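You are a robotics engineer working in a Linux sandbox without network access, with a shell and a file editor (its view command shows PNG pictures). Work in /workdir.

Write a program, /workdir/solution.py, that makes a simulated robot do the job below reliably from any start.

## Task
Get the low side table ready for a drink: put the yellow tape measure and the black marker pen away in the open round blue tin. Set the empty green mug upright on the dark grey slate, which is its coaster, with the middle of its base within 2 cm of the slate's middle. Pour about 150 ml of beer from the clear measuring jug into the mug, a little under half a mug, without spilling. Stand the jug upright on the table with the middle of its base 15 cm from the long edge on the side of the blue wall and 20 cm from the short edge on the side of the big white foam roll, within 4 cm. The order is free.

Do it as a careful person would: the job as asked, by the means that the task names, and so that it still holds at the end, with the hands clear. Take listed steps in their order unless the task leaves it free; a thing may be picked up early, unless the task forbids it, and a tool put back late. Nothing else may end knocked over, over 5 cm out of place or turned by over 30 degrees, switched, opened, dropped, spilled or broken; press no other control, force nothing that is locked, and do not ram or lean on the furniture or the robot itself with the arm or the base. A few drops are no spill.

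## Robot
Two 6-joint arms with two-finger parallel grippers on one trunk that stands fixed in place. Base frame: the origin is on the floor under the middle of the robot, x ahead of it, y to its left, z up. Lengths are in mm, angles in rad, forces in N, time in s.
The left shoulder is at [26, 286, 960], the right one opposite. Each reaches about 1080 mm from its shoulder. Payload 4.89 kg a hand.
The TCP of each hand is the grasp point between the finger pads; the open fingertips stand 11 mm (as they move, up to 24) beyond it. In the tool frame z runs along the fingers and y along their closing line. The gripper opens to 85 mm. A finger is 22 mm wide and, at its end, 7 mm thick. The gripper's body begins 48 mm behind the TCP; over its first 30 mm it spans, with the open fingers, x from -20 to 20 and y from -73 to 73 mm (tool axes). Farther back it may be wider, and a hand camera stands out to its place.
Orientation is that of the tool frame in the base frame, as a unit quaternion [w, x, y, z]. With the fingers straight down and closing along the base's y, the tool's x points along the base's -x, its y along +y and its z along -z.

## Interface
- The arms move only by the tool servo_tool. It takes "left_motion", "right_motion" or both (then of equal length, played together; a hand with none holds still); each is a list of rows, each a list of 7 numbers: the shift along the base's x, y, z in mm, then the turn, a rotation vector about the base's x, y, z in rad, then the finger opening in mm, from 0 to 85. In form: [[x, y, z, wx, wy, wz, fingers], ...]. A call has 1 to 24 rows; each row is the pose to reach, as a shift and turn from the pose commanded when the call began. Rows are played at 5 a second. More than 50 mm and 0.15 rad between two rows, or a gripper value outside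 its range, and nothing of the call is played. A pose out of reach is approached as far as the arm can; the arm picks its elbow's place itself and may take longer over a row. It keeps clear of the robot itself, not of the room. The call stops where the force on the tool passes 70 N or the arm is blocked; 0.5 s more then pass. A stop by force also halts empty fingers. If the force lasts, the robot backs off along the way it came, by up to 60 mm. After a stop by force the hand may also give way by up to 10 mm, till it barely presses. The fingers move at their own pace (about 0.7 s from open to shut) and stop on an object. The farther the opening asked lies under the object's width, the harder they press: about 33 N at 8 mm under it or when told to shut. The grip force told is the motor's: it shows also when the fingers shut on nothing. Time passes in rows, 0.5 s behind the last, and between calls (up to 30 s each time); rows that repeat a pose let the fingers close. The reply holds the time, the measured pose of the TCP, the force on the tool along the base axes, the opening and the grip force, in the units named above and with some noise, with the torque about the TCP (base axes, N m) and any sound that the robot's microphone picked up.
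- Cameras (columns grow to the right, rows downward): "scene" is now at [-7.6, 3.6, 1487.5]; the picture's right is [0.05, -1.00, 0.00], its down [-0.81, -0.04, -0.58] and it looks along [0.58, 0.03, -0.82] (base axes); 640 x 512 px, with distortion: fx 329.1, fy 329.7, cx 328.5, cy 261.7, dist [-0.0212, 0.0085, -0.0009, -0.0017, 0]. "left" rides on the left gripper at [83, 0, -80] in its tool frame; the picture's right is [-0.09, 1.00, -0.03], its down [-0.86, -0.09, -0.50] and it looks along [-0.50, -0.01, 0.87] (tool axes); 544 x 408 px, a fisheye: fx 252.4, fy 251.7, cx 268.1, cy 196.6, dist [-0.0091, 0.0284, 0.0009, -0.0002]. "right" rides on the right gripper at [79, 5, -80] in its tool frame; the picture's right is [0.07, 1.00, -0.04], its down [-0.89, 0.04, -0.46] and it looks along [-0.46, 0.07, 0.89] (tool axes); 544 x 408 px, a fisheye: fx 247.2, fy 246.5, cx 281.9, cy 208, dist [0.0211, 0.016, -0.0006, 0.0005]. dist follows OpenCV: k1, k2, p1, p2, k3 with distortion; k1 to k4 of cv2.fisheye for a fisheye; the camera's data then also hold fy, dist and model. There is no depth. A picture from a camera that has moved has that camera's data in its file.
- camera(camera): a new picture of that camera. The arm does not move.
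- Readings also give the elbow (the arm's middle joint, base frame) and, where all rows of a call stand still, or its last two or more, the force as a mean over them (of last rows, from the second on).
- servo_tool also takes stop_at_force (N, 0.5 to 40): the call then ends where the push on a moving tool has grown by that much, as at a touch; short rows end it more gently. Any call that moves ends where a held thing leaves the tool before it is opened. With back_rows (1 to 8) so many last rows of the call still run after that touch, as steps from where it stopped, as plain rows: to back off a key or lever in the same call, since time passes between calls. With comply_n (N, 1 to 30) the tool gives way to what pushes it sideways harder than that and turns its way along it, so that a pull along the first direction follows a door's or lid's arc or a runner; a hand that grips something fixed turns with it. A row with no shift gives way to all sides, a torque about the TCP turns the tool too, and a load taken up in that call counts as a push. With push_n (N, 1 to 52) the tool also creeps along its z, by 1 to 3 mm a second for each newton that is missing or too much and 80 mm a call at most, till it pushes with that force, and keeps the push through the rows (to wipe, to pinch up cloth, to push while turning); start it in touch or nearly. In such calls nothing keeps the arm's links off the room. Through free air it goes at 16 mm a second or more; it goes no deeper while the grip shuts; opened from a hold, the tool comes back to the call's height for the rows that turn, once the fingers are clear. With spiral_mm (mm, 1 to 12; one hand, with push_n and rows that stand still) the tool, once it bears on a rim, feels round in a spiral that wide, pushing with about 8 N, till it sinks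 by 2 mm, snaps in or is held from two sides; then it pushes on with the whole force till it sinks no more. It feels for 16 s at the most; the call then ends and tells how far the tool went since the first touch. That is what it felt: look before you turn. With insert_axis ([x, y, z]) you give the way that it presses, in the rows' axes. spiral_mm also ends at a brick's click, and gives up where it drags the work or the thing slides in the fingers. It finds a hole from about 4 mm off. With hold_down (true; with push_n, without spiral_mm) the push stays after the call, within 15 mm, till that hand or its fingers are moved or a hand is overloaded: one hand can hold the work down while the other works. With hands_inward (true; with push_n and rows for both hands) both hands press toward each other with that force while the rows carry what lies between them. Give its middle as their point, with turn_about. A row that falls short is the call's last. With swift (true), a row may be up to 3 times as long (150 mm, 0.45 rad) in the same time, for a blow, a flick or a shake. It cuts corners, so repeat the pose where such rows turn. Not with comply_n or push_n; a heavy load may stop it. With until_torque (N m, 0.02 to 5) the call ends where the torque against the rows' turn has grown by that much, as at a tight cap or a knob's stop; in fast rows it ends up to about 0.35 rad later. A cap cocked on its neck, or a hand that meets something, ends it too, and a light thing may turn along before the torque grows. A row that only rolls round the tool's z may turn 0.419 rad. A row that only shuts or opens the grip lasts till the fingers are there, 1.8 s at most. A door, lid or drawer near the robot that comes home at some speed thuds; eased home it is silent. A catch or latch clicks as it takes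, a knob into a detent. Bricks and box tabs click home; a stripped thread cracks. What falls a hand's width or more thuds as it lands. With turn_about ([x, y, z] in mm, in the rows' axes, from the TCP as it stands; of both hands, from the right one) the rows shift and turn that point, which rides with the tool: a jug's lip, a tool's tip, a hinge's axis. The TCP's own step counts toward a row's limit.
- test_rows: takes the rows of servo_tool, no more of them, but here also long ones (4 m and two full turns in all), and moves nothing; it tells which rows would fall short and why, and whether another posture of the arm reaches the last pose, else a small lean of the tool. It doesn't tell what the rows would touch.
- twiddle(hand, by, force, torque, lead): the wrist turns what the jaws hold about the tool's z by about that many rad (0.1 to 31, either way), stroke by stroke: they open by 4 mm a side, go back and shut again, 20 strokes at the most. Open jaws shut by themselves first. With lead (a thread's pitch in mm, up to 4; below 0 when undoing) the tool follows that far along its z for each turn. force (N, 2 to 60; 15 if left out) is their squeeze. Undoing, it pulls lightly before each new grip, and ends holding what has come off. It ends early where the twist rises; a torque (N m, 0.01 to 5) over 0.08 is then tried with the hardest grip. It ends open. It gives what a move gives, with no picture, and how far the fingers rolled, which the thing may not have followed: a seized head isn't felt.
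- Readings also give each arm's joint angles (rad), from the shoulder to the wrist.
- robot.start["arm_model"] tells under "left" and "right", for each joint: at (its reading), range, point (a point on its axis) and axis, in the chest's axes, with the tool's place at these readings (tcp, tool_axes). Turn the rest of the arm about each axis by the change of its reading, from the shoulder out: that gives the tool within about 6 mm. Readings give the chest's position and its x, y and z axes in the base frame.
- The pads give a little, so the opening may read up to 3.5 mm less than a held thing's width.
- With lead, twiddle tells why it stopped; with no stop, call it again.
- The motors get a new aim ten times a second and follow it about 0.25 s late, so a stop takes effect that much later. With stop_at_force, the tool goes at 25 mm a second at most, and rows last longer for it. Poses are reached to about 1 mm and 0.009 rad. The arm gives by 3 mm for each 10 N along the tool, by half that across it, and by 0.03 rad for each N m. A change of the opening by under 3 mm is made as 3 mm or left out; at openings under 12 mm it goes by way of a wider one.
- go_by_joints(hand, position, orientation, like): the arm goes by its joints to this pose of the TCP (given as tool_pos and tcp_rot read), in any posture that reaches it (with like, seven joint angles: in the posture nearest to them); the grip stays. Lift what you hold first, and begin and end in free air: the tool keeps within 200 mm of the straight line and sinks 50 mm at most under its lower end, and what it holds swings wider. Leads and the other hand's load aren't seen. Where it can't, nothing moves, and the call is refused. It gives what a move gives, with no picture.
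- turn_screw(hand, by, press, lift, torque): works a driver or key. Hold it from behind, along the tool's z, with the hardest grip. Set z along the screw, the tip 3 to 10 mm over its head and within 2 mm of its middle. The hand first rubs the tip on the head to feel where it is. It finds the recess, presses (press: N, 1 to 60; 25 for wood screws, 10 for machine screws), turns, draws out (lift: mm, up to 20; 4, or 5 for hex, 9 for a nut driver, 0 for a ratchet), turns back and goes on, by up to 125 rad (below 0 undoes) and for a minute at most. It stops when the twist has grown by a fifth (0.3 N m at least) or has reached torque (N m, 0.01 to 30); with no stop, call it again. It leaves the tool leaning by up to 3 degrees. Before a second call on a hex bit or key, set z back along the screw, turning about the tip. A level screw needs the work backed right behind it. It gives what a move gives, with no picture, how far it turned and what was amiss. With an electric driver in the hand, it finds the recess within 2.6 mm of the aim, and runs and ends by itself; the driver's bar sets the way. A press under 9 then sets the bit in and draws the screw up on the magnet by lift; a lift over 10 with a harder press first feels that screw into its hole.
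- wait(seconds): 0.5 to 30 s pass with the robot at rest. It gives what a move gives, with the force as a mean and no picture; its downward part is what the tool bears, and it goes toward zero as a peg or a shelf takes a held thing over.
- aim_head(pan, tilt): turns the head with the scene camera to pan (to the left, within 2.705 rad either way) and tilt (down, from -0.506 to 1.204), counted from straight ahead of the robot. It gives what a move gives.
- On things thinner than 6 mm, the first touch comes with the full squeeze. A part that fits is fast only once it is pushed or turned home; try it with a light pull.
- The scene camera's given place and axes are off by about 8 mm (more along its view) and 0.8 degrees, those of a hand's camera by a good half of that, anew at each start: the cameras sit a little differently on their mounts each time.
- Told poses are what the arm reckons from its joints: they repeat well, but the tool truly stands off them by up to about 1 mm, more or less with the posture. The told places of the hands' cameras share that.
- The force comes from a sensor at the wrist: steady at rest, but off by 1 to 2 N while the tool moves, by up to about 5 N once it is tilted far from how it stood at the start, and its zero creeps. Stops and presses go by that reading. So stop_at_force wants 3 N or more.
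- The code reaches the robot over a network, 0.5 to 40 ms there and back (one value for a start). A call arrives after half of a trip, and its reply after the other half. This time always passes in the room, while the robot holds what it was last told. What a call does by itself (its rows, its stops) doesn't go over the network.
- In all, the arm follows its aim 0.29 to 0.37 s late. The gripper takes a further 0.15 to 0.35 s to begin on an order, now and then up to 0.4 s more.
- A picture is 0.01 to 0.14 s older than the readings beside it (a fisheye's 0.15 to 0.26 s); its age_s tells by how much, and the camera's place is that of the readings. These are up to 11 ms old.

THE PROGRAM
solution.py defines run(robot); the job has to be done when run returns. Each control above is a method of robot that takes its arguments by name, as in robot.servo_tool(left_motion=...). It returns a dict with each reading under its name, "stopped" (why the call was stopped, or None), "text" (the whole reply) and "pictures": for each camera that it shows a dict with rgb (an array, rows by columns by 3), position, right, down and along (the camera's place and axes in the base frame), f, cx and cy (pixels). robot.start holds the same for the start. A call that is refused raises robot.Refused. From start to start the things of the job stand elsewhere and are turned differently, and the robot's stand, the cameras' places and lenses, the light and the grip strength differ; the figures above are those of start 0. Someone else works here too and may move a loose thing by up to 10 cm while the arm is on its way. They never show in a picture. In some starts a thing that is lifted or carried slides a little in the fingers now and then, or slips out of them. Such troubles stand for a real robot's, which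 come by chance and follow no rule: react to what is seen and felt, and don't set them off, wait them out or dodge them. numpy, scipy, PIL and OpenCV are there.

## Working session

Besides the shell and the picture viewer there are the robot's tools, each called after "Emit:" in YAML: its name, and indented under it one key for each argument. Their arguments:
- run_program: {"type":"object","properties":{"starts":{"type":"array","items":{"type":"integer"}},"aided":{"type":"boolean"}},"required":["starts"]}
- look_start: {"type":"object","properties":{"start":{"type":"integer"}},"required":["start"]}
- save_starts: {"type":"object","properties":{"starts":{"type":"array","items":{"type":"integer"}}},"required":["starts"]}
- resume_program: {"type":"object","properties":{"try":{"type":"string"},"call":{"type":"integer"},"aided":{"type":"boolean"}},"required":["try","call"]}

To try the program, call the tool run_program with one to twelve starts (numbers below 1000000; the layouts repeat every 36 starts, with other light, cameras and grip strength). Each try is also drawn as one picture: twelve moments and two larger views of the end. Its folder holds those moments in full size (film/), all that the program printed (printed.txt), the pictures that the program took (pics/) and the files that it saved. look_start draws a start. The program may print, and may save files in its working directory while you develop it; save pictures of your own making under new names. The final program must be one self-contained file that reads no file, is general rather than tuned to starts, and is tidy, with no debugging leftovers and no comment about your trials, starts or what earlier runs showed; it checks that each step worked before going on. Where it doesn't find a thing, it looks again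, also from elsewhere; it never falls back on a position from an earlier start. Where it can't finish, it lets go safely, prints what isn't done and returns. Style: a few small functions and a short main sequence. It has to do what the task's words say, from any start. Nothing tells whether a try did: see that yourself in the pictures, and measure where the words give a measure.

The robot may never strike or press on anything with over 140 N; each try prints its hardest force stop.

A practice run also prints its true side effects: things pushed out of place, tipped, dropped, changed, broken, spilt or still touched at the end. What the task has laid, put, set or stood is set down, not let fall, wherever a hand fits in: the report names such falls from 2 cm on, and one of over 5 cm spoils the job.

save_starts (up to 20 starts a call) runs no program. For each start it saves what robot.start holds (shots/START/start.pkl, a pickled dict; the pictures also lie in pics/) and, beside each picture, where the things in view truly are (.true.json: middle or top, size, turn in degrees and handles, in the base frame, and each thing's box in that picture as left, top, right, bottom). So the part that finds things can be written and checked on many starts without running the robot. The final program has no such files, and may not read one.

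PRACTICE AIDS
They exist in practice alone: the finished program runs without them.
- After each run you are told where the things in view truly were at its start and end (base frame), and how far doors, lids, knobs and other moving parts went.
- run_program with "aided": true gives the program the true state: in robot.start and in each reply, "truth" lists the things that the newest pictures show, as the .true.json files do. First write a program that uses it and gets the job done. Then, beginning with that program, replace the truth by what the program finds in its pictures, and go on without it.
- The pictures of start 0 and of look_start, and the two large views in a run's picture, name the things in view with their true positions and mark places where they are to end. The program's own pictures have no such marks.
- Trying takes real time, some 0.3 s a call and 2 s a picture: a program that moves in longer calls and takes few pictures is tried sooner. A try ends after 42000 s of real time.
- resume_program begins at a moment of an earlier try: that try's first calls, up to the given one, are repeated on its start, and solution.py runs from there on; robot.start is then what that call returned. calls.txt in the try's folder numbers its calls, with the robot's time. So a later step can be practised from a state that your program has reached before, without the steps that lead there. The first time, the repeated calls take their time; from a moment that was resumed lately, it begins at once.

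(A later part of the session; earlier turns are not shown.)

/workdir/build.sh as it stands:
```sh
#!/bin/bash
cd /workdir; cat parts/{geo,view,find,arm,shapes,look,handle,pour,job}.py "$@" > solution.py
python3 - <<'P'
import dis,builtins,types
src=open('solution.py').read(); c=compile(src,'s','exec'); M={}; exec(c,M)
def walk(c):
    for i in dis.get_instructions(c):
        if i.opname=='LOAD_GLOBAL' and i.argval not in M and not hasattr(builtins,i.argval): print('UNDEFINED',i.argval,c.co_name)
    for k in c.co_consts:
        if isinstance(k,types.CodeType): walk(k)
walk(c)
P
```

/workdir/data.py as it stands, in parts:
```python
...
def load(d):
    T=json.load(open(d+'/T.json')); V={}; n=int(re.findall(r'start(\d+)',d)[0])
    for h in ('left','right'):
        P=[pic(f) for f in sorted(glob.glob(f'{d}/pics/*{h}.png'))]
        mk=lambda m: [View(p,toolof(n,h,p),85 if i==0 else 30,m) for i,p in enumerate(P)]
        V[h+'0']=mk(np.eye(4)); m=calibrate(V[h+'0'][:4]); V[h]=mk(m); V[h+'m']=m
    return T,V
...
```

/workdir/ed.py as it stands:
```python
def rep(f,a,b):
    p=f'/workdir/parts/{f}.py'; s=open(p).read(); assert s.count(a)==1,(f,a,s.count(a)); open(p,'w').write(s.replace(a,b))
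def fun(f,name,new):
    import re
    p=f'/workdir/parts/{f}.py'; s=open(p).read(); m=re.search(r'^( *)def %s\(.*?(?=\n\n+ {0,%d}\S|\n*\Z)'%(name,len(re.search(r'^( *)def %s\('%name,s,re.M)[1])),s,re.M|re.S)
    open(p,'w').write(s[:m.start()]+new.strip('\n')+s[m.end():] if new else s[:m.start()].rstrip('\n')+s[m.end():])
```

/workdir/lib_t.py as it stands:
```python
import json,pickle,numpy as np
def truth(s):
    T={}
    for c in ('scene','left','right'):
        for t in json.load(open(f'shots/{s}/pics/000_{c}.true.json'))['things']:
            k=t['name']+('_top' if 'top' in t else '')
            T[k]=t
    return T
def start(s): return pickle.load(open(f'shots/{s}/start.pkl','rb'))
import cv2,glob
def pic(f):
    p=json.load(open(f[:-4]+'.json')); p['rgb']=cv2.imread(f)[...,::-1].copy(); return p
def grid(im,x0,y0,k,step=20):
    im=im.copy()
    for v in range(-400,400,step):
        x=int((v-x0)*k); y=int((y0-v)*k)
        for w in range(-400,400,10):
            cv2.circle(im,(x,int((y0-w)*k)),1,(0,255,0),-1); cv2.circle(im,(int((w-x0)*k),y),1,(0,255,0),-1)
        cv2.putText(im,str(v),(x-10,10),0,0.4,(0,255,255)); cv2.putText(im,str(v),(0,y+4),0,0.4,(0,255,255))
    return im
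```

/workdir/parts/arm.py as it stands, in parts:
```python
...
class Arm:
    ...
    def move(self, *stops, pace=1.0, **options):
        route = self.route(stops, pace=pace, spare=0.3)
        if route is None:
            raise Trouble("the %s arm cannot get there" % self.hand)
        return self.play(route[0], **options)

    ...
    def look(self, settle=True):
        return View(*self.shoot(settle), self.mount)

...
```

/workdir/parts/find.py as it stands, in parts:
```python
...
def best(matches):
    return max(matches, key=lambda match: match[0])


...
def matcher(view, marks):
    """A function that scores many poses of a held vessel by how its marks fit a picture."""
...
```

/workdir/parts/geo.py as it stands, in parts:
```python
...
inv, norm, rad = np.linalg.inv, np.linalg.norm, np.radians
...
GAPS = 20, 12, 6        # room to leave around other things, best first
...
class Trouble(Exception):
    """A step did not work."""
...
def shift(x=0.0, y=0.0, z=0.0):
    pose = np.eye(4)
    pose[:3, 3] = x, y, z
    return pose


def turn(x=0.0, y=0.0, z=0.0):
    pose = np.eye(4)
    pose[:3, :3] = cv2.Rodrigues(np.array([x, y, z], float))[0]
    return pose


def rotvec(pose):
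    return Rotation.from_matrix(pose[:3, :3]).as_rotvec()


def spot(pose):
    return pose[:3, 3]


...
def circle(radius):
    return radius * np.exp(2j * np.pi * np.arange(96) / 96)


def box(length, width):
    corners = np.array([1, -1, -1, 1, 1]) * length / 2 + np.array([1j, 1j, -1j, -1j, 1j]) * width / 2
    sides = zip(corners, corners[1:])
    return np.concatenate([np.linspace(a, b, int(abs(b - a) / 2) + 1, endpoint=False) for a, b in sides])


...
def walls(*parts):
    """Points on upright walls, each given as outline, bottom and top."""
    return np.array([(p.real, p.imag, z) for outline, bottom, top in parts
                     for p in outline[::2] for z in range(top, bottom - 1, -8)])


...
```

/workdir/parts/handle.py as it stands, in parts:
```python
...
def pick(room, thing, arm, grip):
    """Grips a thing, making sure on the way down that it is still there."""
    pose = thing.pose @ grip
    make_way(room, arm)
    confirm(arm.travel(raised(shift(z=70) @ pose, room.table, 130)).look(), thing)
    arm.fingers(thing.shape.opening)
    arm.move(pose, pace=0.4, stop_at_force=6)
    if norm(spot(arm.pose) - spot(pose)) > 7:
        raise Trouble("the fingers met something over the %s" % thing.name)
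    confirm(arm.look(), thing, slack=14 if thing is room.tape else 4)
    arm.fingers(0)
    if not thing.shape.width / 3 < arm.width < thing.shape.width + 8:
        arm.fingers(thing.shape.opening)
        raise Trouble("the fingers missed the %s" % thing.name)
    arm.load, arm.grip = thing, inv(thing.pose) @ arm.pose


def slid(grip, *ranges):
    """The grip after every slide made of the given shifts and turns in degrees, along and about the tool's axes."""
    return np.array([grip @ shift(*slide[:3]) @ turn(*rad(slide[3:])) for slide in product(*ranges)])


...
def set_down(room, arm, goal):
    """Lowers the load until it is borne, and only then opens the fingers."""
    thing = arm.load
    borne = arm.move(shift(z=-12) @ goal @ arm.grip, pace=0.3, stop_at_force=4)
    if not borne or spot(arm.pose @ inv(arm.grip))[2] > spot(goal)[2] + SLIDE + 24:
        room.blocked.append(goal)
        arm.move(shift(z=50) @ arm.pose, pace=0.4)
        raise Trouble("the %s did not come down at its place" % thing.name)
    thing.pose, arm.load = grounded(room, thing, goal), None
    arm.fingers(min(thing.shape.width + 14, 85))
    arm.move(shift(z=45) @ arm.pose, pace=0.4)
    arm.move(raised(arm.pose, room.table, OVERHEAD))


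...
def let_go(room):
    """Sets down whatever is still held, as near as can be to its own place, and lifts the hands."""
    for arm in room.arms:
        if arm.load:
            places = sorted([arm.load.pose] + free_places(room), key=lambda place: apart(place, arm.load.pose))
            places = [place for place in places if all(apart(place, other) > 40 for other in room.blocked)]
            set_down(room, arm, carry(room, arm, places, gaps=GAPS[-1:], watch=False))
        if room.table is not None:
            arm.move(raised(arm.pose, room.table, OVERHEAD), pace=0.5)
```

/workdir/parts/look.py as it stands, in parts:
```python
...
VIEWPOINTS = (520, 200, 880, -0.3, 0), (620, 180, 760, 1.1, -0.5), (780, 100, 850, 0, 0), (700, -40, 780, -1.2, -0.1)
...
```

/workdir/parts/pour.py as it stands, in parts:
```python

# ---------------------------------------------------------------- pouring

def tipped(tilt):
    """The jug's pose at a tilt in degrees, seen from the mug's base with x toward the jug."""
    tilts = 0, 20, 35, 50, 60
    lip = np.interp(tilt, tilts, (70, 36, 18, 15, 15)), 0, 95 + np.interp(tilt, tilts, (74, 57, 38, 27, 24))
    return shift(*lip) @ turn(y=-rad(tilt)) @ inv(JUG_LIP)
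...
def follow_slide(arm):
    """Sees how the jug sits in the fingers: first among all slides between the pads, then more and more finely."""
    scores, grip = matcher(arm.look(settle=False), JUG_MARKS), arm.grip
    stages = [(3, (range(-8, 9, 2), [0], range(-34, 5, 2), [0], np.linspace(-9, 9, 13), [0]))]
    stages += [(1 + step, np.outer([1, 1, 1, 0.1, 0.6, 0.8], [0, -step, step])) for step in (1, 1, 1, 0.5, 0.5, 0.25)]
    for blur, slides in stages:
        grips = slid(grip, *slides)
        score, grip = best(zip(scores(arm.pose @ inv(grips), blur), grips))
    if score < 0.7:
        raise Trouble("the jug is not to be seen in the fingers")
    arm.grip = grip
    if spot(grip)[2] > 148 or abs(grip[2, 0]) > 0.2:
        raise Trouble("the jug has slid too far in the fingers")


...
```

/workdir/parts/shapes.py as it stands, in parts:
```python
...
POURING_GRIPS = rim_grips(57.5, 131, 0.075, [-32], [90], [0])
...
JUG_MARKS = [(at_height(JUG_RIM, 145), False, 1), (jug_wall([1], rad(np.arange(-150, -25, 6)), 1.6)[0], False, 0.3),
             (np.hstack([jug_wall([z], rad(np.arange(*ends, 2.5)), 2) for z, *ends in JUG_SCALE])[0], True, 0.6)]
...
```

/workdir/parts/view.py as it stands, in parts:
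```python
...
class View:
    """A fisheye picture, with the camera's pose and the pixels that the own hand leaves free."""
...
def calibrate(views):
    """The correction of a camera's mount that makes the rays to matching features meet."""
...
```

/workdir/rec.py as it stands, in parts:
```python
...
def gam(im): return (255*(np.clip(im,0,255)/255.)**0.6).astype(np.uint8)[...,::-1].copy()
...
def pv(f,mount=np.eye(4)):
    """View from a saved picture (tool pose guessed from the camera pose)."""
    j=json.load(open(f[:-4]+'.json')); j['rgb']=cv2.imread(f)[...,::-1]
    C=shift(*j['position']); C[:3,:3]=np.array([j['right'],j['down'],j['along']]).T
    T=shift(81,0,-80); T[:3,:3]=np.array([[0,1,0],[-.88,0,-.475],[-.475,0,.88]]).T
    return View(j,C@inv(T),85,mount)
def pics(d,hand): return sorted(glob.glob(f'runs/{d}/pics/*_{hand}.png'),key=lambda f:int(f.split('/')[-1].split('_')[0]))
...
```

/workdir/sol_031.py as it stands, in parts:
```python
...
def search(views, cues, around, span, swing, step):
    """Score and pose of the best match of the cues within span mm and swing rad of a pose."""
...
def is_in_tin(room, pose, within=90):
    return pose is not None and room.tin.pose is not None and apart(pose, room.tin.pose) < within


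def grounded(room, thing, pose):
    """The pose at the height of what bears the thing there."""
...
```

```bash
cd /workdir && cat > gather2.py <<'E'
from rec import *
def cam(j):
    C=shift(*j['position']); C[:3,:3]=np.array([j['right'],j['down'],j['along']]).T; return C
def J(f): return json.load(open(f[:-4]+'.json'))
def one(d):
    fs=pics(d,'right'); CT=inv(turn(y=np.pi))@cam(J(fs[0])); fs=fs[1:]
    ps=[]
    for f in fs[:4]:
        T=cam(J(f)); R=T[:3,:3]@CT[:3,:3].T
        for x,y,z,_,_ in VIEWPOINTS:
            p=R.T@(spot(T)-[x+.2,-y,z+.2])
            if norm(p-[81,0,-80])<20: ps.append(p)
    CT[:3,3]=np.mean(ps,0)
    def A(f,w=85,mount=np.eye(4)):
        j=J(f); j['rgb']=cv2.imread(f)[...,::-1]; return j,cam(j)@inv(CT),w,mount
    M=calibrate([View(*A(f)) for f in fs[:10]])
    tl=[np.degrees(np.arccos(-(cam(J(f))@inv(CT))[2,2])) for f in fs]
    i=[k for k in range(len(fs)-1) if tl[k]>42 and tl[k+1]>50]
    if not i: return d,[]
    i=i[0]
    return d,[A(fs[k],3,M) for k in range(i-1,i+3)]
if __name__=='__main__':
    from multiprocessing import Pool
    ds=[p.split('/')[1] for r in ('020','021','022','031') for p in sorted(glob.glob(f'runs/{r}_*'))]
    out=[o for o in Pool(2).map(one,ds) if o[1]]
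    pickle.dump(out,open('tips.pkl','wb')); print(len(out))
E
OMP_NUM_THREADS=1 python3 gather2.py
cat > ev_slide.py <<'E'
from rec import *
import sys
class A: pass
def seq(o,fn):
    d,args=o; g=POURING_GRIPS[0]; s=d[4:].ljust(10); res=[]
    for a_ in args:
        v=View(*a_); a=A(); a.look=lambda settle: v; a.pose=a_[1]; a.grip=g
        try: fn(a); r=''
        except Trouble as e: r='!'
        g=a.grip; D=inv(POURING_GRIPS[0])@g
        sc=matcher(v,JUG_MARKS)((a.pose@inv(g))[None],1.25)[0]
        s+='|%3.0f%3.0f%4.0f r%4.1f %.2f%s'%(*spot(D),np.degrees(rotvec(D))[1],sc,r); res.append(np.r_[spot(D),np.degrees(rotvec(D)),sc])
    return s,np.array(res)
if __name__=='__main__':
    for o in pickle.load(open('tips.pkl','rb')): print(seq(o,follow_slide)[0])
E
OMP_NUM_THREADS=1 python3 ev_slide.py
```

```text
42
start725  | -1  1   1 r-0.7 0.92|  0  1   2 r-2.2 0.88| -1  0   2 r-2.4 0.86|  1  1  -4 r-4.0 0.98
start727  | -1  1   2 r-0.9 1.02|  1  0   3 r-3.0 0.96|  0  2   3 r-3.1 1.01|  2  0   1 r-2.3 0.98
start729  |  0  2   4 r-1.2 0.98|  1  2   5 r-1.5 1.02|  1  1   4 r-1.2 1.00| -0  1   4 r-1.3 0.97
start731  | -2  0   3 r-0.4 0.99| -2  0   3 r-1.4 1.00| -3  1   3 r-1.5 1.03| -0 -0   2 r-2.0 0.98
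start734  | -2  1   1 r-0.9 1.02| -3  1   2 r-1.2 0.96| -3  0   2 r-1.0 0.95| -2  0   1 r-1.6 1.02
start736  |  1  1  -5 r-1.2 0.95| -1  1  -5 r-1.1 0.92| -3  1  -4 r-0.0 0.96|  1  0  -4 r-1.1 0.96
start737  | -1  1   1 r-0.7 1.09| -1  1   2 r-2.0 0.98| -1  1   2 r-2.4 0.93|  1  1   1 r-3.3 1.04
start739  | -2  1   4 r-0.7 1.04| -3  1   3 r-1.5 0.95| -4  1   3 r-1.8 0.96| -2  2   4 r-1.8 1.04
start720  | -2  1  -4 r-1.1 0.97| -5  1  -4 r-1.0 0.94| -3 -0  -4 r-4.6 1.00|  0  0  -6 r-5.2 1.03
start734  | -1  1  -0 r-0.9 1.02| -1  1   1 r-3.5 0.98| -2  1   0 r-3.8 0.99|  1  0  -4 r-3.3 1.04
start739  |  1  1  -5 r-1.2 1.00|  1  2  -6 r-3.8 0.98|  1  2  -6 r-3.9 0.99|  0  1  -5 r-3.6 1.03
start741  | -1  1   2 r-0.6 1.02| -0  1   3 r-4.4 1.04| -2  1   3 r-4.7 1.03| -1  1   3 r-4.8 1.02
start743  |  1  1   2 r-0.6 1.03|  1  1   4 r-4.5 0.92|  1  2   3 r-4.8 0.96|  1  2   3 r-5.0 1.02
start744  | -1  1   1 r-0.6 1.00| -2  1   3 r-1.5 0.98| -2  1   3 r-2.0 0.96| -0  1   2 r-2.7 1.00
start745  |  2  0   2 r-0.8 1.03|  2  0  -0 r-1.5 0.91|  1  1   1 r-1.4 0.98|  3 -1   1 r-1.1 0.98
start746  |  1  0   1 r-0.7 0.99|  0  1   1 r-0.7 0.99| -0  1   2 r-0.4 0.97|  0  1   1 r-0.8 1.01
start747  | -0  1   2 r-0.6 0.99| -0  1   3 r-0.9 1.00| -3  1   2 r-0.9 0.96| -0  1   2 r-1.5 0.99
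start751  | -2  1   3 r 0.2 1.00| -1  1   3 r-1.1 0.97| -3  2   4 r-1.1 0.95| -1  1   3 r-1.6 0.99
start752  |  0  0  -0 r-0.9 0.99|  1  0   1 r-1.0 0.98| -1  0   2 r-0.3 0.95|  1  1   2 r-0.9 0.97
start1081 | -0  0   1 r-0.8 1.14| -0  1   1 r-2.3 1.04| -1  1   2 r-2.4 1.00| -0  1   1 r-3.3 1.11
start1086 | -2  0   2 r-0.4 1.04| -1  1   3 r-1.1 0.92| -1  0   3 r-1.1 0.97| -2  1   1 r-1.2 1.04
start1088 |  1  1  -1 r-0.9 0.90|  0  2  -2 r-1.2 0.85| -0  1  -1 r-1.1 0.88|  2  1   0 r-1.7 0.92
start1090 |  2  0  -5 r-1.2 0.98|  2 -1  -6 r-2.9 0.95|  1  0  -7 r-2.7 0.95|  4 -0  -8 r-3.3 0.96
start1093 | -1  1  -1 r-0.6 1.10| -0  0  -0 r-1.2 0.96| -0  0  -0 r-1.2 0.92| -1  1  -1 r-1.6 1.10
start1095 |  1 -0   1 r-0.5 1.02| -0  0   2 r-0.6 0.95| -1  1   2 r-0.6 0.95|  2  0   1 r-0.9 1.01
start1098 |  1 -0  -5 r-1.1 1.03|  1  0  -3 r-0.9 0.95| -0 -0  -3 r-0.4 0.93|  2  1 -10 r-1.7 1.03
start1100 | -2  1   2 r-0.8 0.98|  0 -2  -4 r-2.6 0.87|  1 -2  -5 r-2.7 0.90|  3 -3  -8 r-3.9 0.93
start1102 | -0  0   3 r-0.5 1.01| -1 -1   4 r-3.2 0.99| -2  1   3 r-3.5 1.02| -1  1   2 r-4.1 0.99
start1108 | -1 -0   0 r-0.1 1.06| -0 -0   1 r-3.9 1.04|  0  0   2 r-4.5 1.03|  1  0   1 r-5.0 1.03
start1115 | -1  0   0 r-0.4 1.01| -3  0   1 r-0.8 1.01| -3  1   0 r-1.1 0.96|  0  0  -0 r-1.5 1.01
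start1440 |  1  1  -2 r-1.2 0.87|  0  1   1 r-5.0 0.94| -0  2   0 r-5.2 0.89|  2  2   0 r-5.7 1.01
start1442 |  3 -2  -9 r-1.8 0.89|  3 -4 -12 r-1.9 0.85|  4 -4 -13 r-1.8 0.87|  6 -5 -15 r-2.4 0.95
start1444 |  1  0   1 r-0.5 0.99| -1  1   2 r-1.1 1.01| -1  1   2 r-1.4 0.98|  2  1   1 r-2.3 0.96
start1447 | -0 -1  -1 r-0.3 1.01| -0  1  -2 r-1.2 0.93| -2  2   0 r-0.6 0.97|  0 -1  -0 r-0.8 1.01
start1452 |  1  1   1 r-0.8 1.05|  1  0   0 r-1.0 0.97| -0  1   1 r-1.0 0.95|  3 -0  -2 r-4.2 1.07
start1454 |  1  1  -1 r-0.6 1.05|  0  1   0 r-3.7 1.04|  1  1  -0 r-4.0 1.02|  2  1  -1 r-4.8 1.06
start1459 |  1  1  -1 r-0.9 0.96|  0  1  -3 r-1.0 0.93| -1  2  -1 r-0.7 0.99| -1  1  -0 r-0.6 0.96
start1464 | -1  0   0 r-1.0 0.96|  1  1   1 r-1.2 0.97| -2  0   1 r-0.7 0.99|  0  1   1 r-1.2 0.96
start1469 |  1 -0  -3 r-0.9 1.01|  2  0   0 r-4.9 0.91|  1  1  -1 r-5.7 0.95|  2  1   0 r-5.6 1.04
start1470 |  2  0   1 r-0.7 0.96|  1  1   2 r-0.7 0.98| -1  1   1 r-0.6 1.00|  0 -1   0 r-0.8 0.93
start1473 | -0  0  -0 r-0.3 0.98|  2  1   1 r-0.6 0.98| -1  0   1 r-0.1 0.96|  1  0  -0 r-0.6 0.97
start1474 | -0 -0   0 r-0.3 1.10| -3  1   2 r-1.5 0.89| -2  1   0 r-2.1 0.97| -1  0  -1 r-2.6 1.06/workdir/gather2.py:17: RuntimeWarning: invalid value encountered in arccos
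  tl=[np.degrees(np.arccos(-(cam(J(f))@inv(CT))[2,2])) for f in fs]
/workdir/gather2.py:17: RuntimeWarning: invalid value encountered in arccos
  tl=[np.degrees(np.arccos(-(cam(J(f))@inv(CT))[2,2])) for f in fs]
```

```bash
cd /workdir && cat > ev_slide2.py <<'E'
from ev_slide import *
def mk(ystep,pen,prev=False):
  def fs(arm):
    scores, grip = matcher(arm.look(settle=False), JUG_MARKS), arm.grip
    stages = [(3, (range(-8, 9, 2), [0], range(-34, 5, 2), [0], np.linspace(-9, 9, 13), [0]))]
    stages += [(1 + step, np.outer([1, ystep, 1, 0.1, 0.6, 0.8], [0, -step, step])) for step in (1, 1, 1, 0.5, 0.5, 0.25)]
    for blur, slides in stages:
        grips = slid(grip, *slides)
        moved = np.abs((inv(arm.grip if prev else POURING_GRIPS[0]) @ grips)[:, :3, 3]) @ pen
        score, grip = best(zip(scores(arm.pose @ inv(grips), blur) - moved, grips))
    arm.grip = grip
  return fs
O=pickle.load(open('tips.pkl','rb'))
def job(k):
    R=[seq(o,mk(*k)) for o in O]; a=np.concatenate([r[1] for r in R])
    np.set_printoptions(precision=2)
    return '\n'.join([f'{k} mean {a.mean(0)} min score {a[:,6].min():.2f}']+[r[0] for r in R if any(x in r[0][:10] for x in('1442','1100','1098','1090','720'))])
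from multiprocessing import Pool
for s in Pool(2).map(job,[(0.1,[0,0,0]),(1,[0,.02,0]),(1,[.004,.02,.004]),(1,[.004,.02,.004],True),(1,[.007,.02,.007],True),(1,[.004,.04,.002])]): print(s)
E
OMP_NUM_THREADS=1 python3 ev_slide2.py
```

```text
(0.1, [0, 0, 0]) mean [-0.13  0.38  0.03 -0.06 -1.8  -0.1   0.98] min score 0.79
start720  | -2  0  -4 r-1.0 0.95| -3  0  -4 r-1.2 0.93| -3 -0  -4 r-4.8 1.00| -0  0  -5 r-5.1 1.03
start1090 |  2  0  -4 r-1.2 0.98|  2 -0  -7 r-2.8 0.95|  2  0  -7 r-2.7 0.96|  5  0  -8 r-3.5 0.96
start1098 |  1  0  -5 r-1.0 1.03|  1 -0  -3 r-0.9 0.95|  0 -0  -3 r-0.6 0.94|  0 -0 -11 r-1.6 1.02
start1100 | -2  0   2 r-0.6 0.98| -2  1   1 r-2.6 0.84| -3  0   3 r-2.1 0.87| -1  1   2 r-2.4 0.98
start1442 |  2 -0  -8 r-1.6 0.86|  2 -1  -7 r-1.5 0.79|  1 -1  -5 r-0.8 0.82|  3 -2 -10 r-1.9 0.86
(1, [0, 0.02, 0]) mean [ 0.02  0.04 -0.14 -0.14 -1.77  0.14  0.98] min score 0.81
start720  | -2  0  -4 r-1.0 0.95| -3  0  -4 r-1.0 0.93| -3 -0  -4 r-4.6 1.00| -0  0  -5 r-5.1 1.03
start1090 |  2  0  -5 r-1.2 0.98|  2 -0  -6 r-2.7 0.94|  1 -0  -7 r-2.7 0.96|  4  0  -8 r-3.3 0.96
start1098 |  1  0  -5 r-1.0 1.03|  1 -0  -3 r-0.9 0.95| -0 -0  -3 r-0.6 0.94|  3  0 -11 r-1.8 1.02
start1100 | -2  0   2 r-0.7 0.98| -2  0   0 r-2.7 0.84| -2 -0   3 r-2.1 0.87|  0 -0   2 r-2.7 0.96
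start1442 |  3 -1  -9 r-1.8 0.88|  3 -2  -9 r-1.8 0.81|  2 -2  -9 r-1.5 0.84|  5 -3 -13 r-2.2 0.91
(1, [0.004, 0.02, 0.004]) mean [-0.06  0.1   0.18 -0.09 -1.77  0.16  0.98] min score 0.78
start720  | -3  0  -3 r-0.8 0.97| -3  0  -3 r-0.9 0.93| -3  0  -4 r-4.7 0.99| -1  0  -5 r-5.1 1.03
start1090 |  2  0  -4 r-1.1 0.98|  1 -0  -6 r-2.7 0.94|  1 -0  -6 r-2.6 0.95|  2 -0  -7 r-2.9 0.96
start1098 |  1  0  -4 r-0.9 1.03|  1  0  -3 r-0.9 0.94| -0 -0  -2 r-0.6 0.93|  0  0 -10 r-1.5 1.02
start1100 | -1 -0   1 r-0.9 0.98| -1  0   0 r-2.9 0.84| -0 -0   2 r-2.4 0.88| -0  0   2 r-2.7 0.96
start1442 | -0  0  -0 r-0.9 0.88| -0  0  -1 r-1.0 0.78| -0 -0  -1 r-1.1 0.79| -0 -0  -0 r-0.9 0.88
(1, [0.004, 0.02, 0.004], True) mean [-0.11  0.13  0.23 -0.1  -1.75  0.13  0.98] min score 0.78
start720  | -3  0  -3 r-0.8 0.97| -3  0  -3 r-0.9 0.93| -3  0  -4 r-4.7 1.00| -1  0  -5 r-5.0 1.04
start1090 |  2  0  -4 r-1.1 0.98|  2 -0  -6 r-2.9 0.95|  1 -0  -6 r-2.6 0.96|  2 -0  -6 r-2.9 0.96
start1098 |  1  0  -4 r-0.9 1.03|  1  0  -3 r-0.9 0.94| -0 -0  -3 r-0.4 0.93| -0  0 -10 r-1.3 1.02
start1100 | -1 -0   1 r-0.9 0.98| -1  0   1 r-2.9 0.83| -0 -0   2 r-2.4 0.88| -0  0   2 r-2.7 0.96
start1442 | -0  0  -0 r-0.9 0.88| -0  0  -1 r-1.0 0.78| -0 -0  -1 r-1.1 0.79| -0 -0  -0 r-1.0 0.88
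(1, [0.007, 0.02, 0.007], True) mean [-0.04  0.17  0.22 -0.06 -1.78  0.18  0.97] min score 0.78
start720  | -3  0  -3 r-0.8 0.96| -3  0  -3 r-0.9 0.93| -3  0  -4 r-4.7 1.00| -1 -0  -5 r-5.0 1.03
start1090 |  1 -0  -4 r-1.1 0.98|  2 -0  -6 r-2.9 0.95|  1 -0  -6 r-2.7 0.95|  1 -0  -7 r-2.7 0.96
start1098 |  1  0  -4 r-0.9 1.03|  1  0  -3 r-0.9 0.94|  1  0  -2 r-0.6 0.94|  1  1  -8 r-1.5 1.02
start1100 | -0 -0   1 r-0.9 0.97| -0 -0   1 r-2.7 0.82| -0 -0   2 r-2.4 0.88| -0  0   2 r-2.7 0.96
start1442 | -0  0  -0 r-0.9 0.88| -0 -0  -1 r-1.1 0.78| -0 -0  -1 r-1.1 0.79| -0 -0  -1 r-1.1 0.88
(1, [0.004, 0.04, 0.002]) mean [-0.    0.01  0.09 -0.1  -1.78  0.23  0.97] min score 0.78
start720  | -2  0  -4 r-1.0 0.95| -3  0  -4 r-1.0 0.93| -3 -0  -4 r-4.8 1.00|  0 -0  -5 r-5.2 1.03
start1090 |  2  0  -5 r-1.2 0.98|  1 -0  -6 r-2.9 0.95|  1 -0  -7 r-2.7 0.96|  2 -0  -7 r-3.0 0.96
start1098 |  0  0  -4 r-0.9 1.03|  1  0  -3 r-0.9 0.95| -0 -0  -2 r-0.6 0.94| -0  0 -11 r-1.6 1.02
start1100 | -1 -0   1 r-0.9 0.98| -1  0   0 r-2.9 0.84| -0 -0   2 r-2.4 0.88| -0 -0   1 r-2.9 0.96
start1442 | -0  0  -1 r-0.9 0.88|  1 -0  -4 r-1.1 0.78| -0  0  -2 r-1.1 0.79| -0  0  -0 r-0.9 0.88
```

```bash
cd /workdir && python3 - <<'E'
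from ed import *
rep('pour','''        score, grip = best(zip(scores(arm.pose @ inv(grips), blur), grips))
    if score < 0.7:''','''        doubts = np.abs((inv(arm.grip) @ grips)[:, :3, 3]) @ DOUBT_PER_MM
        score, grip = best(zip(scores(arm.pose @ inv(grips), blur) - doubts, grips))
    if score < 0.62:''')
rep('pour','''# ---------------------------------------------------------------- pouring

''','''# ---------------------------------------------------------------- pouring

DOUBT_PER_MM = 0.004, 0.02, 0.004  # how much better a slide along the tool's x, y, z has to fit to be believed


''')
rep('handle','''    borne = arm.move(shift(z=-12) @ goal @ arm.grip, pace=0.3, stop_at_force=4)
''','''    borne = any(arm.move(shift(z=-under) @ goal @ arm.grip, pace=0.3, stop_at_force=4) for under in (12, 36))
''')
rep('handle','gaps=GAPS[-1:], watch=False','gaps=(GAPS[-1], 0), watch=False')
E
cat runs/031_start1452/printed.txt; sed -n 105,125p runs/031_start1452/calls.txt | tr '\n' ';'; python3 - <<'E'
import os; os.chdir('/workdir')
from rec import *
for f in pics('031_start1452','left')[:45]:
    j=json.load(open(f[:-4]+'.json')); print(f.split('/')[-1][:3],np.round(j['position']),end=' ')
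E
```

```text
put tape away: the fingers met something over the tape measure
put tape away: the fingers met something over the tape measure
put tape away: the fingers met something over the tape measure
put tape away: the fingers met something over the tape measure
put tape away: the fingers met something over the tape measure
put tape away: the fingers met something over the tape measure
about 148 ml of beer are poured
put tape away: the fingers met something over the tape measure
put tape away: the fingers met something over the tape measure
done: put pen away
NOT DONE: put tape away
done: set mug on slate
done: pour beer
done: stand jug aside
105 212.4 s servo_tool;106 213.4 s wait;107 213.4 s camera;108 215.4 s servo_tool;109 216.4 s wait;110 216.4 s camera;111 218.4 s servo_tool;112 219.4 s wait;113 219.4 s camera;114 225.7 s servo_tool;115 226.7 s wait;116 226.8 s camera;117 228.8 s servo_tool;118 232.7 s servo_tool;119 235.5 s servo_tool;120 236.3 s servo_tool;121 239.5 s servo_tool;122 240.5 s wait;123 240.5 s camera;124 242.3 s servo_tool;125 243.3 s wait;000 [589. 281. 911.] 005 [444. 229. 959.] 009 [601. 152. 869.] 013 [698. 105. 929.] 017 [678.  30. 867.] 040 [755. 251. 821.] 043 [755. 132. 821.] 047 [755.  12. 822.] 068 [552. -87. 667.] 073 [553. -87. 564.] 081 [778. 213. 700.] 090 [757. 251. 821.] 093 [756. 131. 821.] 096 [756.  12. 821.] 100 [770. 259. 770.] 103 [771. 138. 770.] 106 [770.  19. 770.] 112 [771. 261. 770.] 115 [771. 140. 770.] 118 [772.  21. 770.] 122 [755. 251. 821.] 125 [757. 131. 822.] 128 [756.  12. 821.] 132 [592. 348. 810.] 135 [592. 227. 810.] 138 [592. 107. 810.] 142 [559. 229. 646.] 150 [771. 261. 770.] 153 [772. 140. 770.] 156 [770.  21. 769.] 159 [755. 253. 822.] 163 [756. 132. 821.] 166 [755.  13. 821.] 169 [594. 344. 810.] 172 [593.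 223. 810.] 176 [594. 105. 810.] 179 [560. 230. 647.] 187 [772. 261. 771.] 190 [771. 140. 769.] 193 [772.  22. 770.] 197 [755. 252. 821.] 200 [756. 130. 821.] 203 [756.  12. 822.] 206 [594. 345. 810.] 209 [594. 225. 810.] 
```

Emit:
save_starts:
  starts: [1452]

```text
shots/1452: start.pkl, pics/000_scene.true.json, pics/000_right.true.json, pics/000_left.true.json
```

```bash
cd /workdir && cat > solution.py <<'E'
def run(robot):
    r=robot.start
    for h in ('left','right'): print(r['time'],h,r[h+'_tool_pos'],r[h+'_tcp_rot'],r[h+'_force'],r[h+'_wrist_torque'],r[h+'_gripper_width'],r['stopped'])
    print(r['text'][:700])
    robot.camera(camera='left'); t=robot.camera(camera='scene').get('truth',[])
    print([(x['name'],x.get('centre'),x['size'],x['yaw'],x.get('foot_top_z')) for x in t if x.get('centre') and x['centre'][1]>150 and 500<x['centre'][0]<900])
E
python3 - <<'E'
from rec import *
ims=[gam(pv(f'runs/031_start1452/pics/{n}_left.png').rgb) for n in ('132','135','142')]
cv2.imwrite('m.png',np.hstack(ims))
E
```

```text
(no output)
```

Emit:
resume_program:
  try: "031_start1452"
  call: 118
  aided: true

```text
start 1452: the program crashed; ended at 233 s after 2 calls; force stops 0; side effects: none; picture: runs/035_start1452/film.png
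truly, at the start (base frame, mm): tape measure middle [636.0, 220.0, 474.0], turned 179.0 degrees; biscuit tin middle [800.0, 125.0, 479.0], turned -3.0 degrees; marker pen middle [548.0, -137.0, 445.0], turned -3.0 degrees; mug middle [684.0, -269.0, 484.0], turned -3.0 degrees; slate top [550.0, 87.0, 446.0], turned 169.0 degrees; measuring jug middle [763.0, -77.0, 509.0], turned 18.0 degrees; low side table top [727.0, 59.0, 437.0], turned -3.0 degrees; dark cabinet left door middle [783.0, 598.0, 824.0], turned to 0.0 degrees (shut 0.0, open 100.0); plastic strip coil middle [677.0, 309.0, 477.0], turned 48.0 degrees; tape measure lock middle [681.0, 219.0, 477.0], slid to 0.1 (shut 0.0, open 8.0); torch button middle [520.0, 355.0, 474.0], slid to -0.0 (shut 0.0, open 2.0); orange torch middle [524.0, 349.0, 457.0], turned 122.0 degrees; marker cap middle [548.0, -186.0, 446.0], turned -3.0 degrees; packing foam roll middle [512.0, -592.0, 438.0], turned -3.0 degrees; spray head middle [738.0, -660.0, 389.0], turned -167.0 degrees; lot sticker middle [926.0, -275.0, 437.0], turned -3.0 degrees
truly, at the end (base frame, mm): tape measure middle [636.0, 220.0, 474.0], turned 179.0 degrees; biscuit tin middle [800.0, 125.0, 479.0], turned -3.0 degrees; marker pen middle [815.0, 140.0, 449.0], turned 28.0 degrees; mug middle [684.0, -269.0, 484.0], turned -3.0 degrees; slate top [550.0, 87.0, 446.0], turned 169.0 degrees; measuring jug middle [763.0, -77.0, 509.0], turned 18.0 degrees; low side table top [727.0, 59.0, 437.0], turned -3.0 degrees; plastic strip coil middle [678.0, 309.0, 477.0], turned 48.0 degrees; slate middle [550.0, 87.0, 441.0], turned 169.0 degrees; torch button middle [520.0, 355.0, 474.0], slid to -0.0 (shut 0.0, open 2.0); orange torch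 middle [524.0, 349.0, 457.0], turned 122.0 degrees; marker cap middle [839.0, 98.0, 449.0], turned 28.0 degrees; lid middle [891.0, 321.0, 454.0], turned -3.0 degrees
truly, parts that move: dark cabinet left door turns from 0 (shut) to 100 (open) degrees: 0 at the start, 0 to 0 on the way, 0 at the end; tape measure lock slides from 0 (shut) to 8 (open) mm: 0.1 at the start, 0.1 to 0.1 on the way, 0.1 at the end; torch button slides from 0 (shut) to 2 (open) mm: -0 at the start, -0 to -0 on the way, -0 at the end; dark cabinet right door turns from 0 (shut) to 100 (open) degrees: 0 at the start, 0 to 0 on the way, 0 at the end; tool case lid turns from 0 (shut) to 105 (open) degrees: -0 at the start, -0 to -0 on the way, -0 at the end; receiver carton flap turns from 0 (shut) to 150 (open) degrees: 15.9 at the start, 15.9 to 15.9 on the way, 15.9 at the end
232.7 left [641.1, 219.6, 496.0] [0.002, 0.029, 1.0, 0.0] [0.4, 0.2, -0.2] [-0.03, 0.06, 0.01] 53.3 stopped in row 7 (left hand): the force on the tool changed by as much as was asked; the commanded pose now lies on the row's line, as far along as the tool got
232.7 right [320.1, -400.2, 960.9] [0.003, -0.249, 0.969, 0.001] [0.3, 0.0, -0.1] [0.02, 0.03, -0.02] 85.3 stopped in row 7 (left hand): the force on the tool changed by as much as was asked; the commanded pose now lies on the row's line, as far along as the tool got
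time: 232.7
left_tool_pos: [641.1, 219.6, 496.0]
left_tcp_rot: [0.002, 0.029, 1.0, 0.0]
left_force: [0.4, 0.2, -0.2]
left_wrist_torque: [-0.03, 0.06, 0.01]
left_gripper_width: 53.3
left_grasp_force: 0.0
left_joint angles: [0.112, 1.196, 0.0, 1.679, 2.878, 1.571, 0.054]
left_elbow: [451.9, 369.0, 1116.2]
right_tool_pos: [320.1, -400.2, 960.9]
right_tcp_rot: [0.003, -0.249, 0.969, 0.001]
right_force: [0.3, 0.0, -0.1]
right_wrist_torque: [0.02, 0.03, -0.02]
right_gripper_width: 85.3
right_grasp_force: 0.1
right_joint angles: [-0.468, -0.651, 0.0, 2.468, 1.82, 1.567, -0.969]
right_elbow: [-166.9, -298.0, 1298.0]
left joints allow a turn about the tool's z of: [2.967, -2.967]
chest position: [0.1
Traceback (most recent call last):
  File "solution.py", line 6, in run
    print([(x['name'],x.get('centre'),x['size'],x['yaw'],x.get('foot_top_z')) for x in t if x.get('centre') and x['centre'][1]>150 and 500<x['centre'][0]<900])
                                      ~^^^^^^^^
KeyError: 'size'
```

View /workdir/m.png

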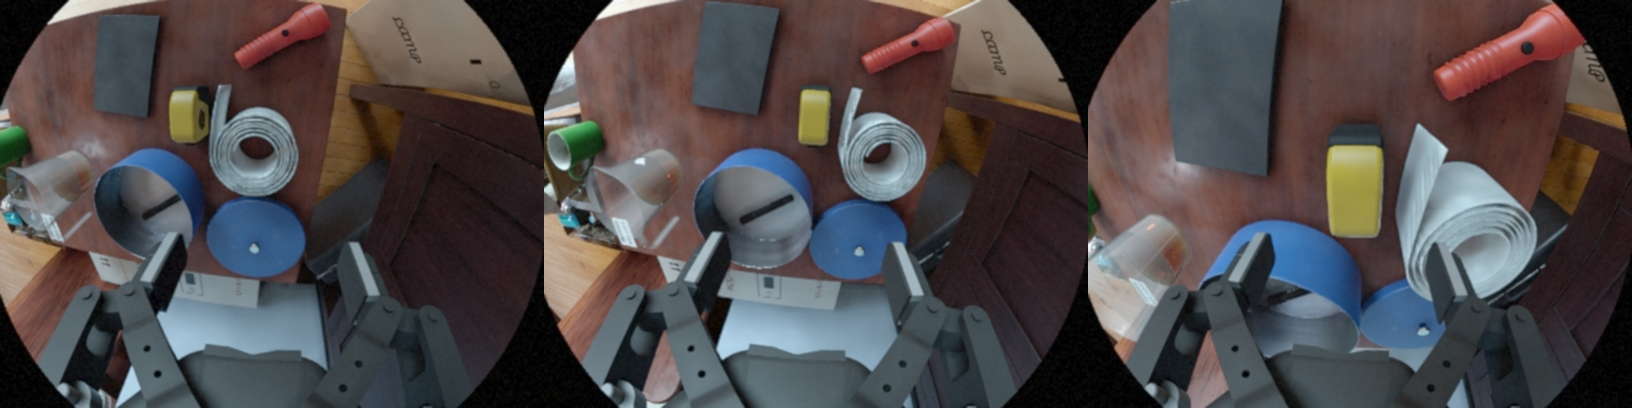

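```bash
cd /workdir && python3 - <<'E'
from ed import *
rep('handle','''    if norm(spot(arm.pose) - spot(pose)) > 7:
        raise Trouble("the fingers met something over the %s" % thing.name)
''','''    if norm(spot(arm.pose) - spot(pose)) > 7:
        arm.move(shift(z=4) @ arm.pose)
        if spot(inv(thing.pose) @ arm.pose)[2] > thing.shape.walls[:, 2].max() - 4:
            raise Trouble("the fingers met something over the %s" % thing.name)
''')
E
python3 - <<'E'
from rec import *
import glob
def things(s):
    o={}
    for f in glob.glob(f'shots/{s}/pics/*.true.json'):
        for t in json.load(open(f))['things']:
            if 'size' in t and 'centre' in t: o[t['name']]=t
    return o
def outl(t):
    r=t['name'] in('biscuit tin','lid')
    o=circle(t['size'][0]/2) if r else box(*t['size'][:2])
    return o*np.exp(1j*rad(t['yaw']))+complex(*t['centre'][:2])
print({k:v['size'] for k,v in things(12).items()})
for s in range(36):
    T=things(s); out=[]
    for a in ('tape measure','marker pen'):
        if a in T:
            g=sorted((np.abs(outl(T[a])[:,None]-outl(T[b])).min(),b) for b in T if b!=a and b in('plastic strip coil','orange torch','lid','biscuit tin','mug','measuring jug','tape measure'))
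            if g[0][0]<36: out.append('%s-%s %.0f'%(a[:4],g[0][1],g[0][0]))
    if out: print(s,out)
E
```

```text
{'tape measure': [80.0, 38.0, 74.0], 'biscuit tin': [196.0, 196.0, 85.0], 'marker pen': [15.0, 15.0, 112.0], 'mug': [116.0, 78.0, 95.0], 'measuring jug': [173.0, 120.0, 145.0], 'plastic strip coil': [155.0, 115.0, 81.0], 'packing foam roll': [210.0, 178.0, 882.0], 'marker cap': [17.0, 17.0, 28.0], 'orange torch': [138.0, 44.0, 44.0]}
2 ['tape-orange torch 20']
7 ['tape-plastic strip coil 28', 'mark-mug 17']
8 ['tape-plastic strip coil 19']
12 ['tape-plastic strip coil 1']
13 ['tape-orange torch 25']
16 ['tape-biscuit tin 23', 'mark-mug 27']
17 ['tape-orange torch 35']
18 ['tape-plastic strip coil 1']
21 ['tape-plastic strip coil 29']
22 ['tape-orange torch 31']
23 ['tape-plastic strip coil 26']
26 ['tape-plastic strip coil 30', 'mark-mug 26']
27 ['tape-biscuit tin 36']
31 ['tape-plastic strip coil 20']
33 ['tape-plastic strip coil 33']
34 ['mark-mug 33']
```

```bash
cd /workdir && python3 - <<'E'
from ed import *
fun('look','locate','''
def locate(views, room, thing, around, span):
    """Sets the thing's pose to the best match within span, or to None; in the tin, the tape may hide the pen."""
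    matches = []
    for shape in thing.shapes:
        _, pose = search(views, shape.cues, around, span, shape.swing, 3)
        matches.append((*search(views, shape.cues, grounded(room, thing, pose), 8, shape.swing, 1), shape))
    score, pose, thing.shape = best(matches)
    if score > thing.shape.least:
        thing.pose = pose
    elif not (thing is room.pen and is_in_tin(room, thing.pose, 70) and is_in_tin(room, room.tape.pose)):
        thing.pose = None
''')
E
./build.sh && awk 'length>120' solution.py; cp solution.py sol_036.py; rm -rf parts_bak36; cp -r parts parts_bak36; diff sol_031.py solution.py
```

```text
595c595
<     """Sets the thing's pose to the best match within span, or to None."""
---
>     """Sets the thing's pose to the best match within span, or to None; in the tin, the tape may hide the pen."""
601,602c601,604
<     half_hidden = thing is room.pen and is_in_tin(room, pose, 70) and is_in_tin(room, room.tape.pose)
<     thing.pose = pose if score > thing.shape.least * (0.7 if half_hidden else 1) else None
---
>     if score > thing.shape.least:
>         thing.pose = pose
>     elif not (thing is room.pen and is_in_tin(room, thing.pose, 70) and is_in_tin(room, room.tape.pose)):
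>         thing.pose = None
726c728,730
<         raise Trouble("the fingers met something over the %s" % thing.name)
---
>         arm.move(shift(z=4) @ arm.pose)
>         if spot(inv(thing.pose) @ arm.pose)[2] > thing.shape.walls[:, 2].max() - 4:
>             raise Trouble("the fingers met something over the %s" % thing.name)
780c784
<     borne = arm.move(shift(z=-12) @ goal @ arm.grip, pace=0.3, stop_at_force=4)
---
>     borne = any(arm.move(shift(z=-under) @ goal @ arm.grip, pace=0.3, stop_at_force=4) for under in (12, 36))
828c832
<             set_down(room, arm, carry(room, arm, places, gaps=GAPS[-1:], watch=False))
---
>             set_down(room, arm, carry(room, arm, places, gaps=(GAPS[-1], 0), watch=False))
834a839,841
> DOUBT_PER_MM = 0.004, 0.02, 0.004  # how much better a slide along the tool's x, y, z has to fit to be believed
> 
> 
886,887c893,895
<         score, grip = best(zip(scores(arm.pose @ inv(grips), blur), grips))
<     if score < 0.7:
---
>         doubts = np.abs((inv(arm.grip) @ grips)[:, :3, 3]) @ DOUBT_PER_MM
>         score, grip = best(zip(scores(arm.pose @ inv(grips), blur) - doubts, grips))
>     if score < 0.62:
```

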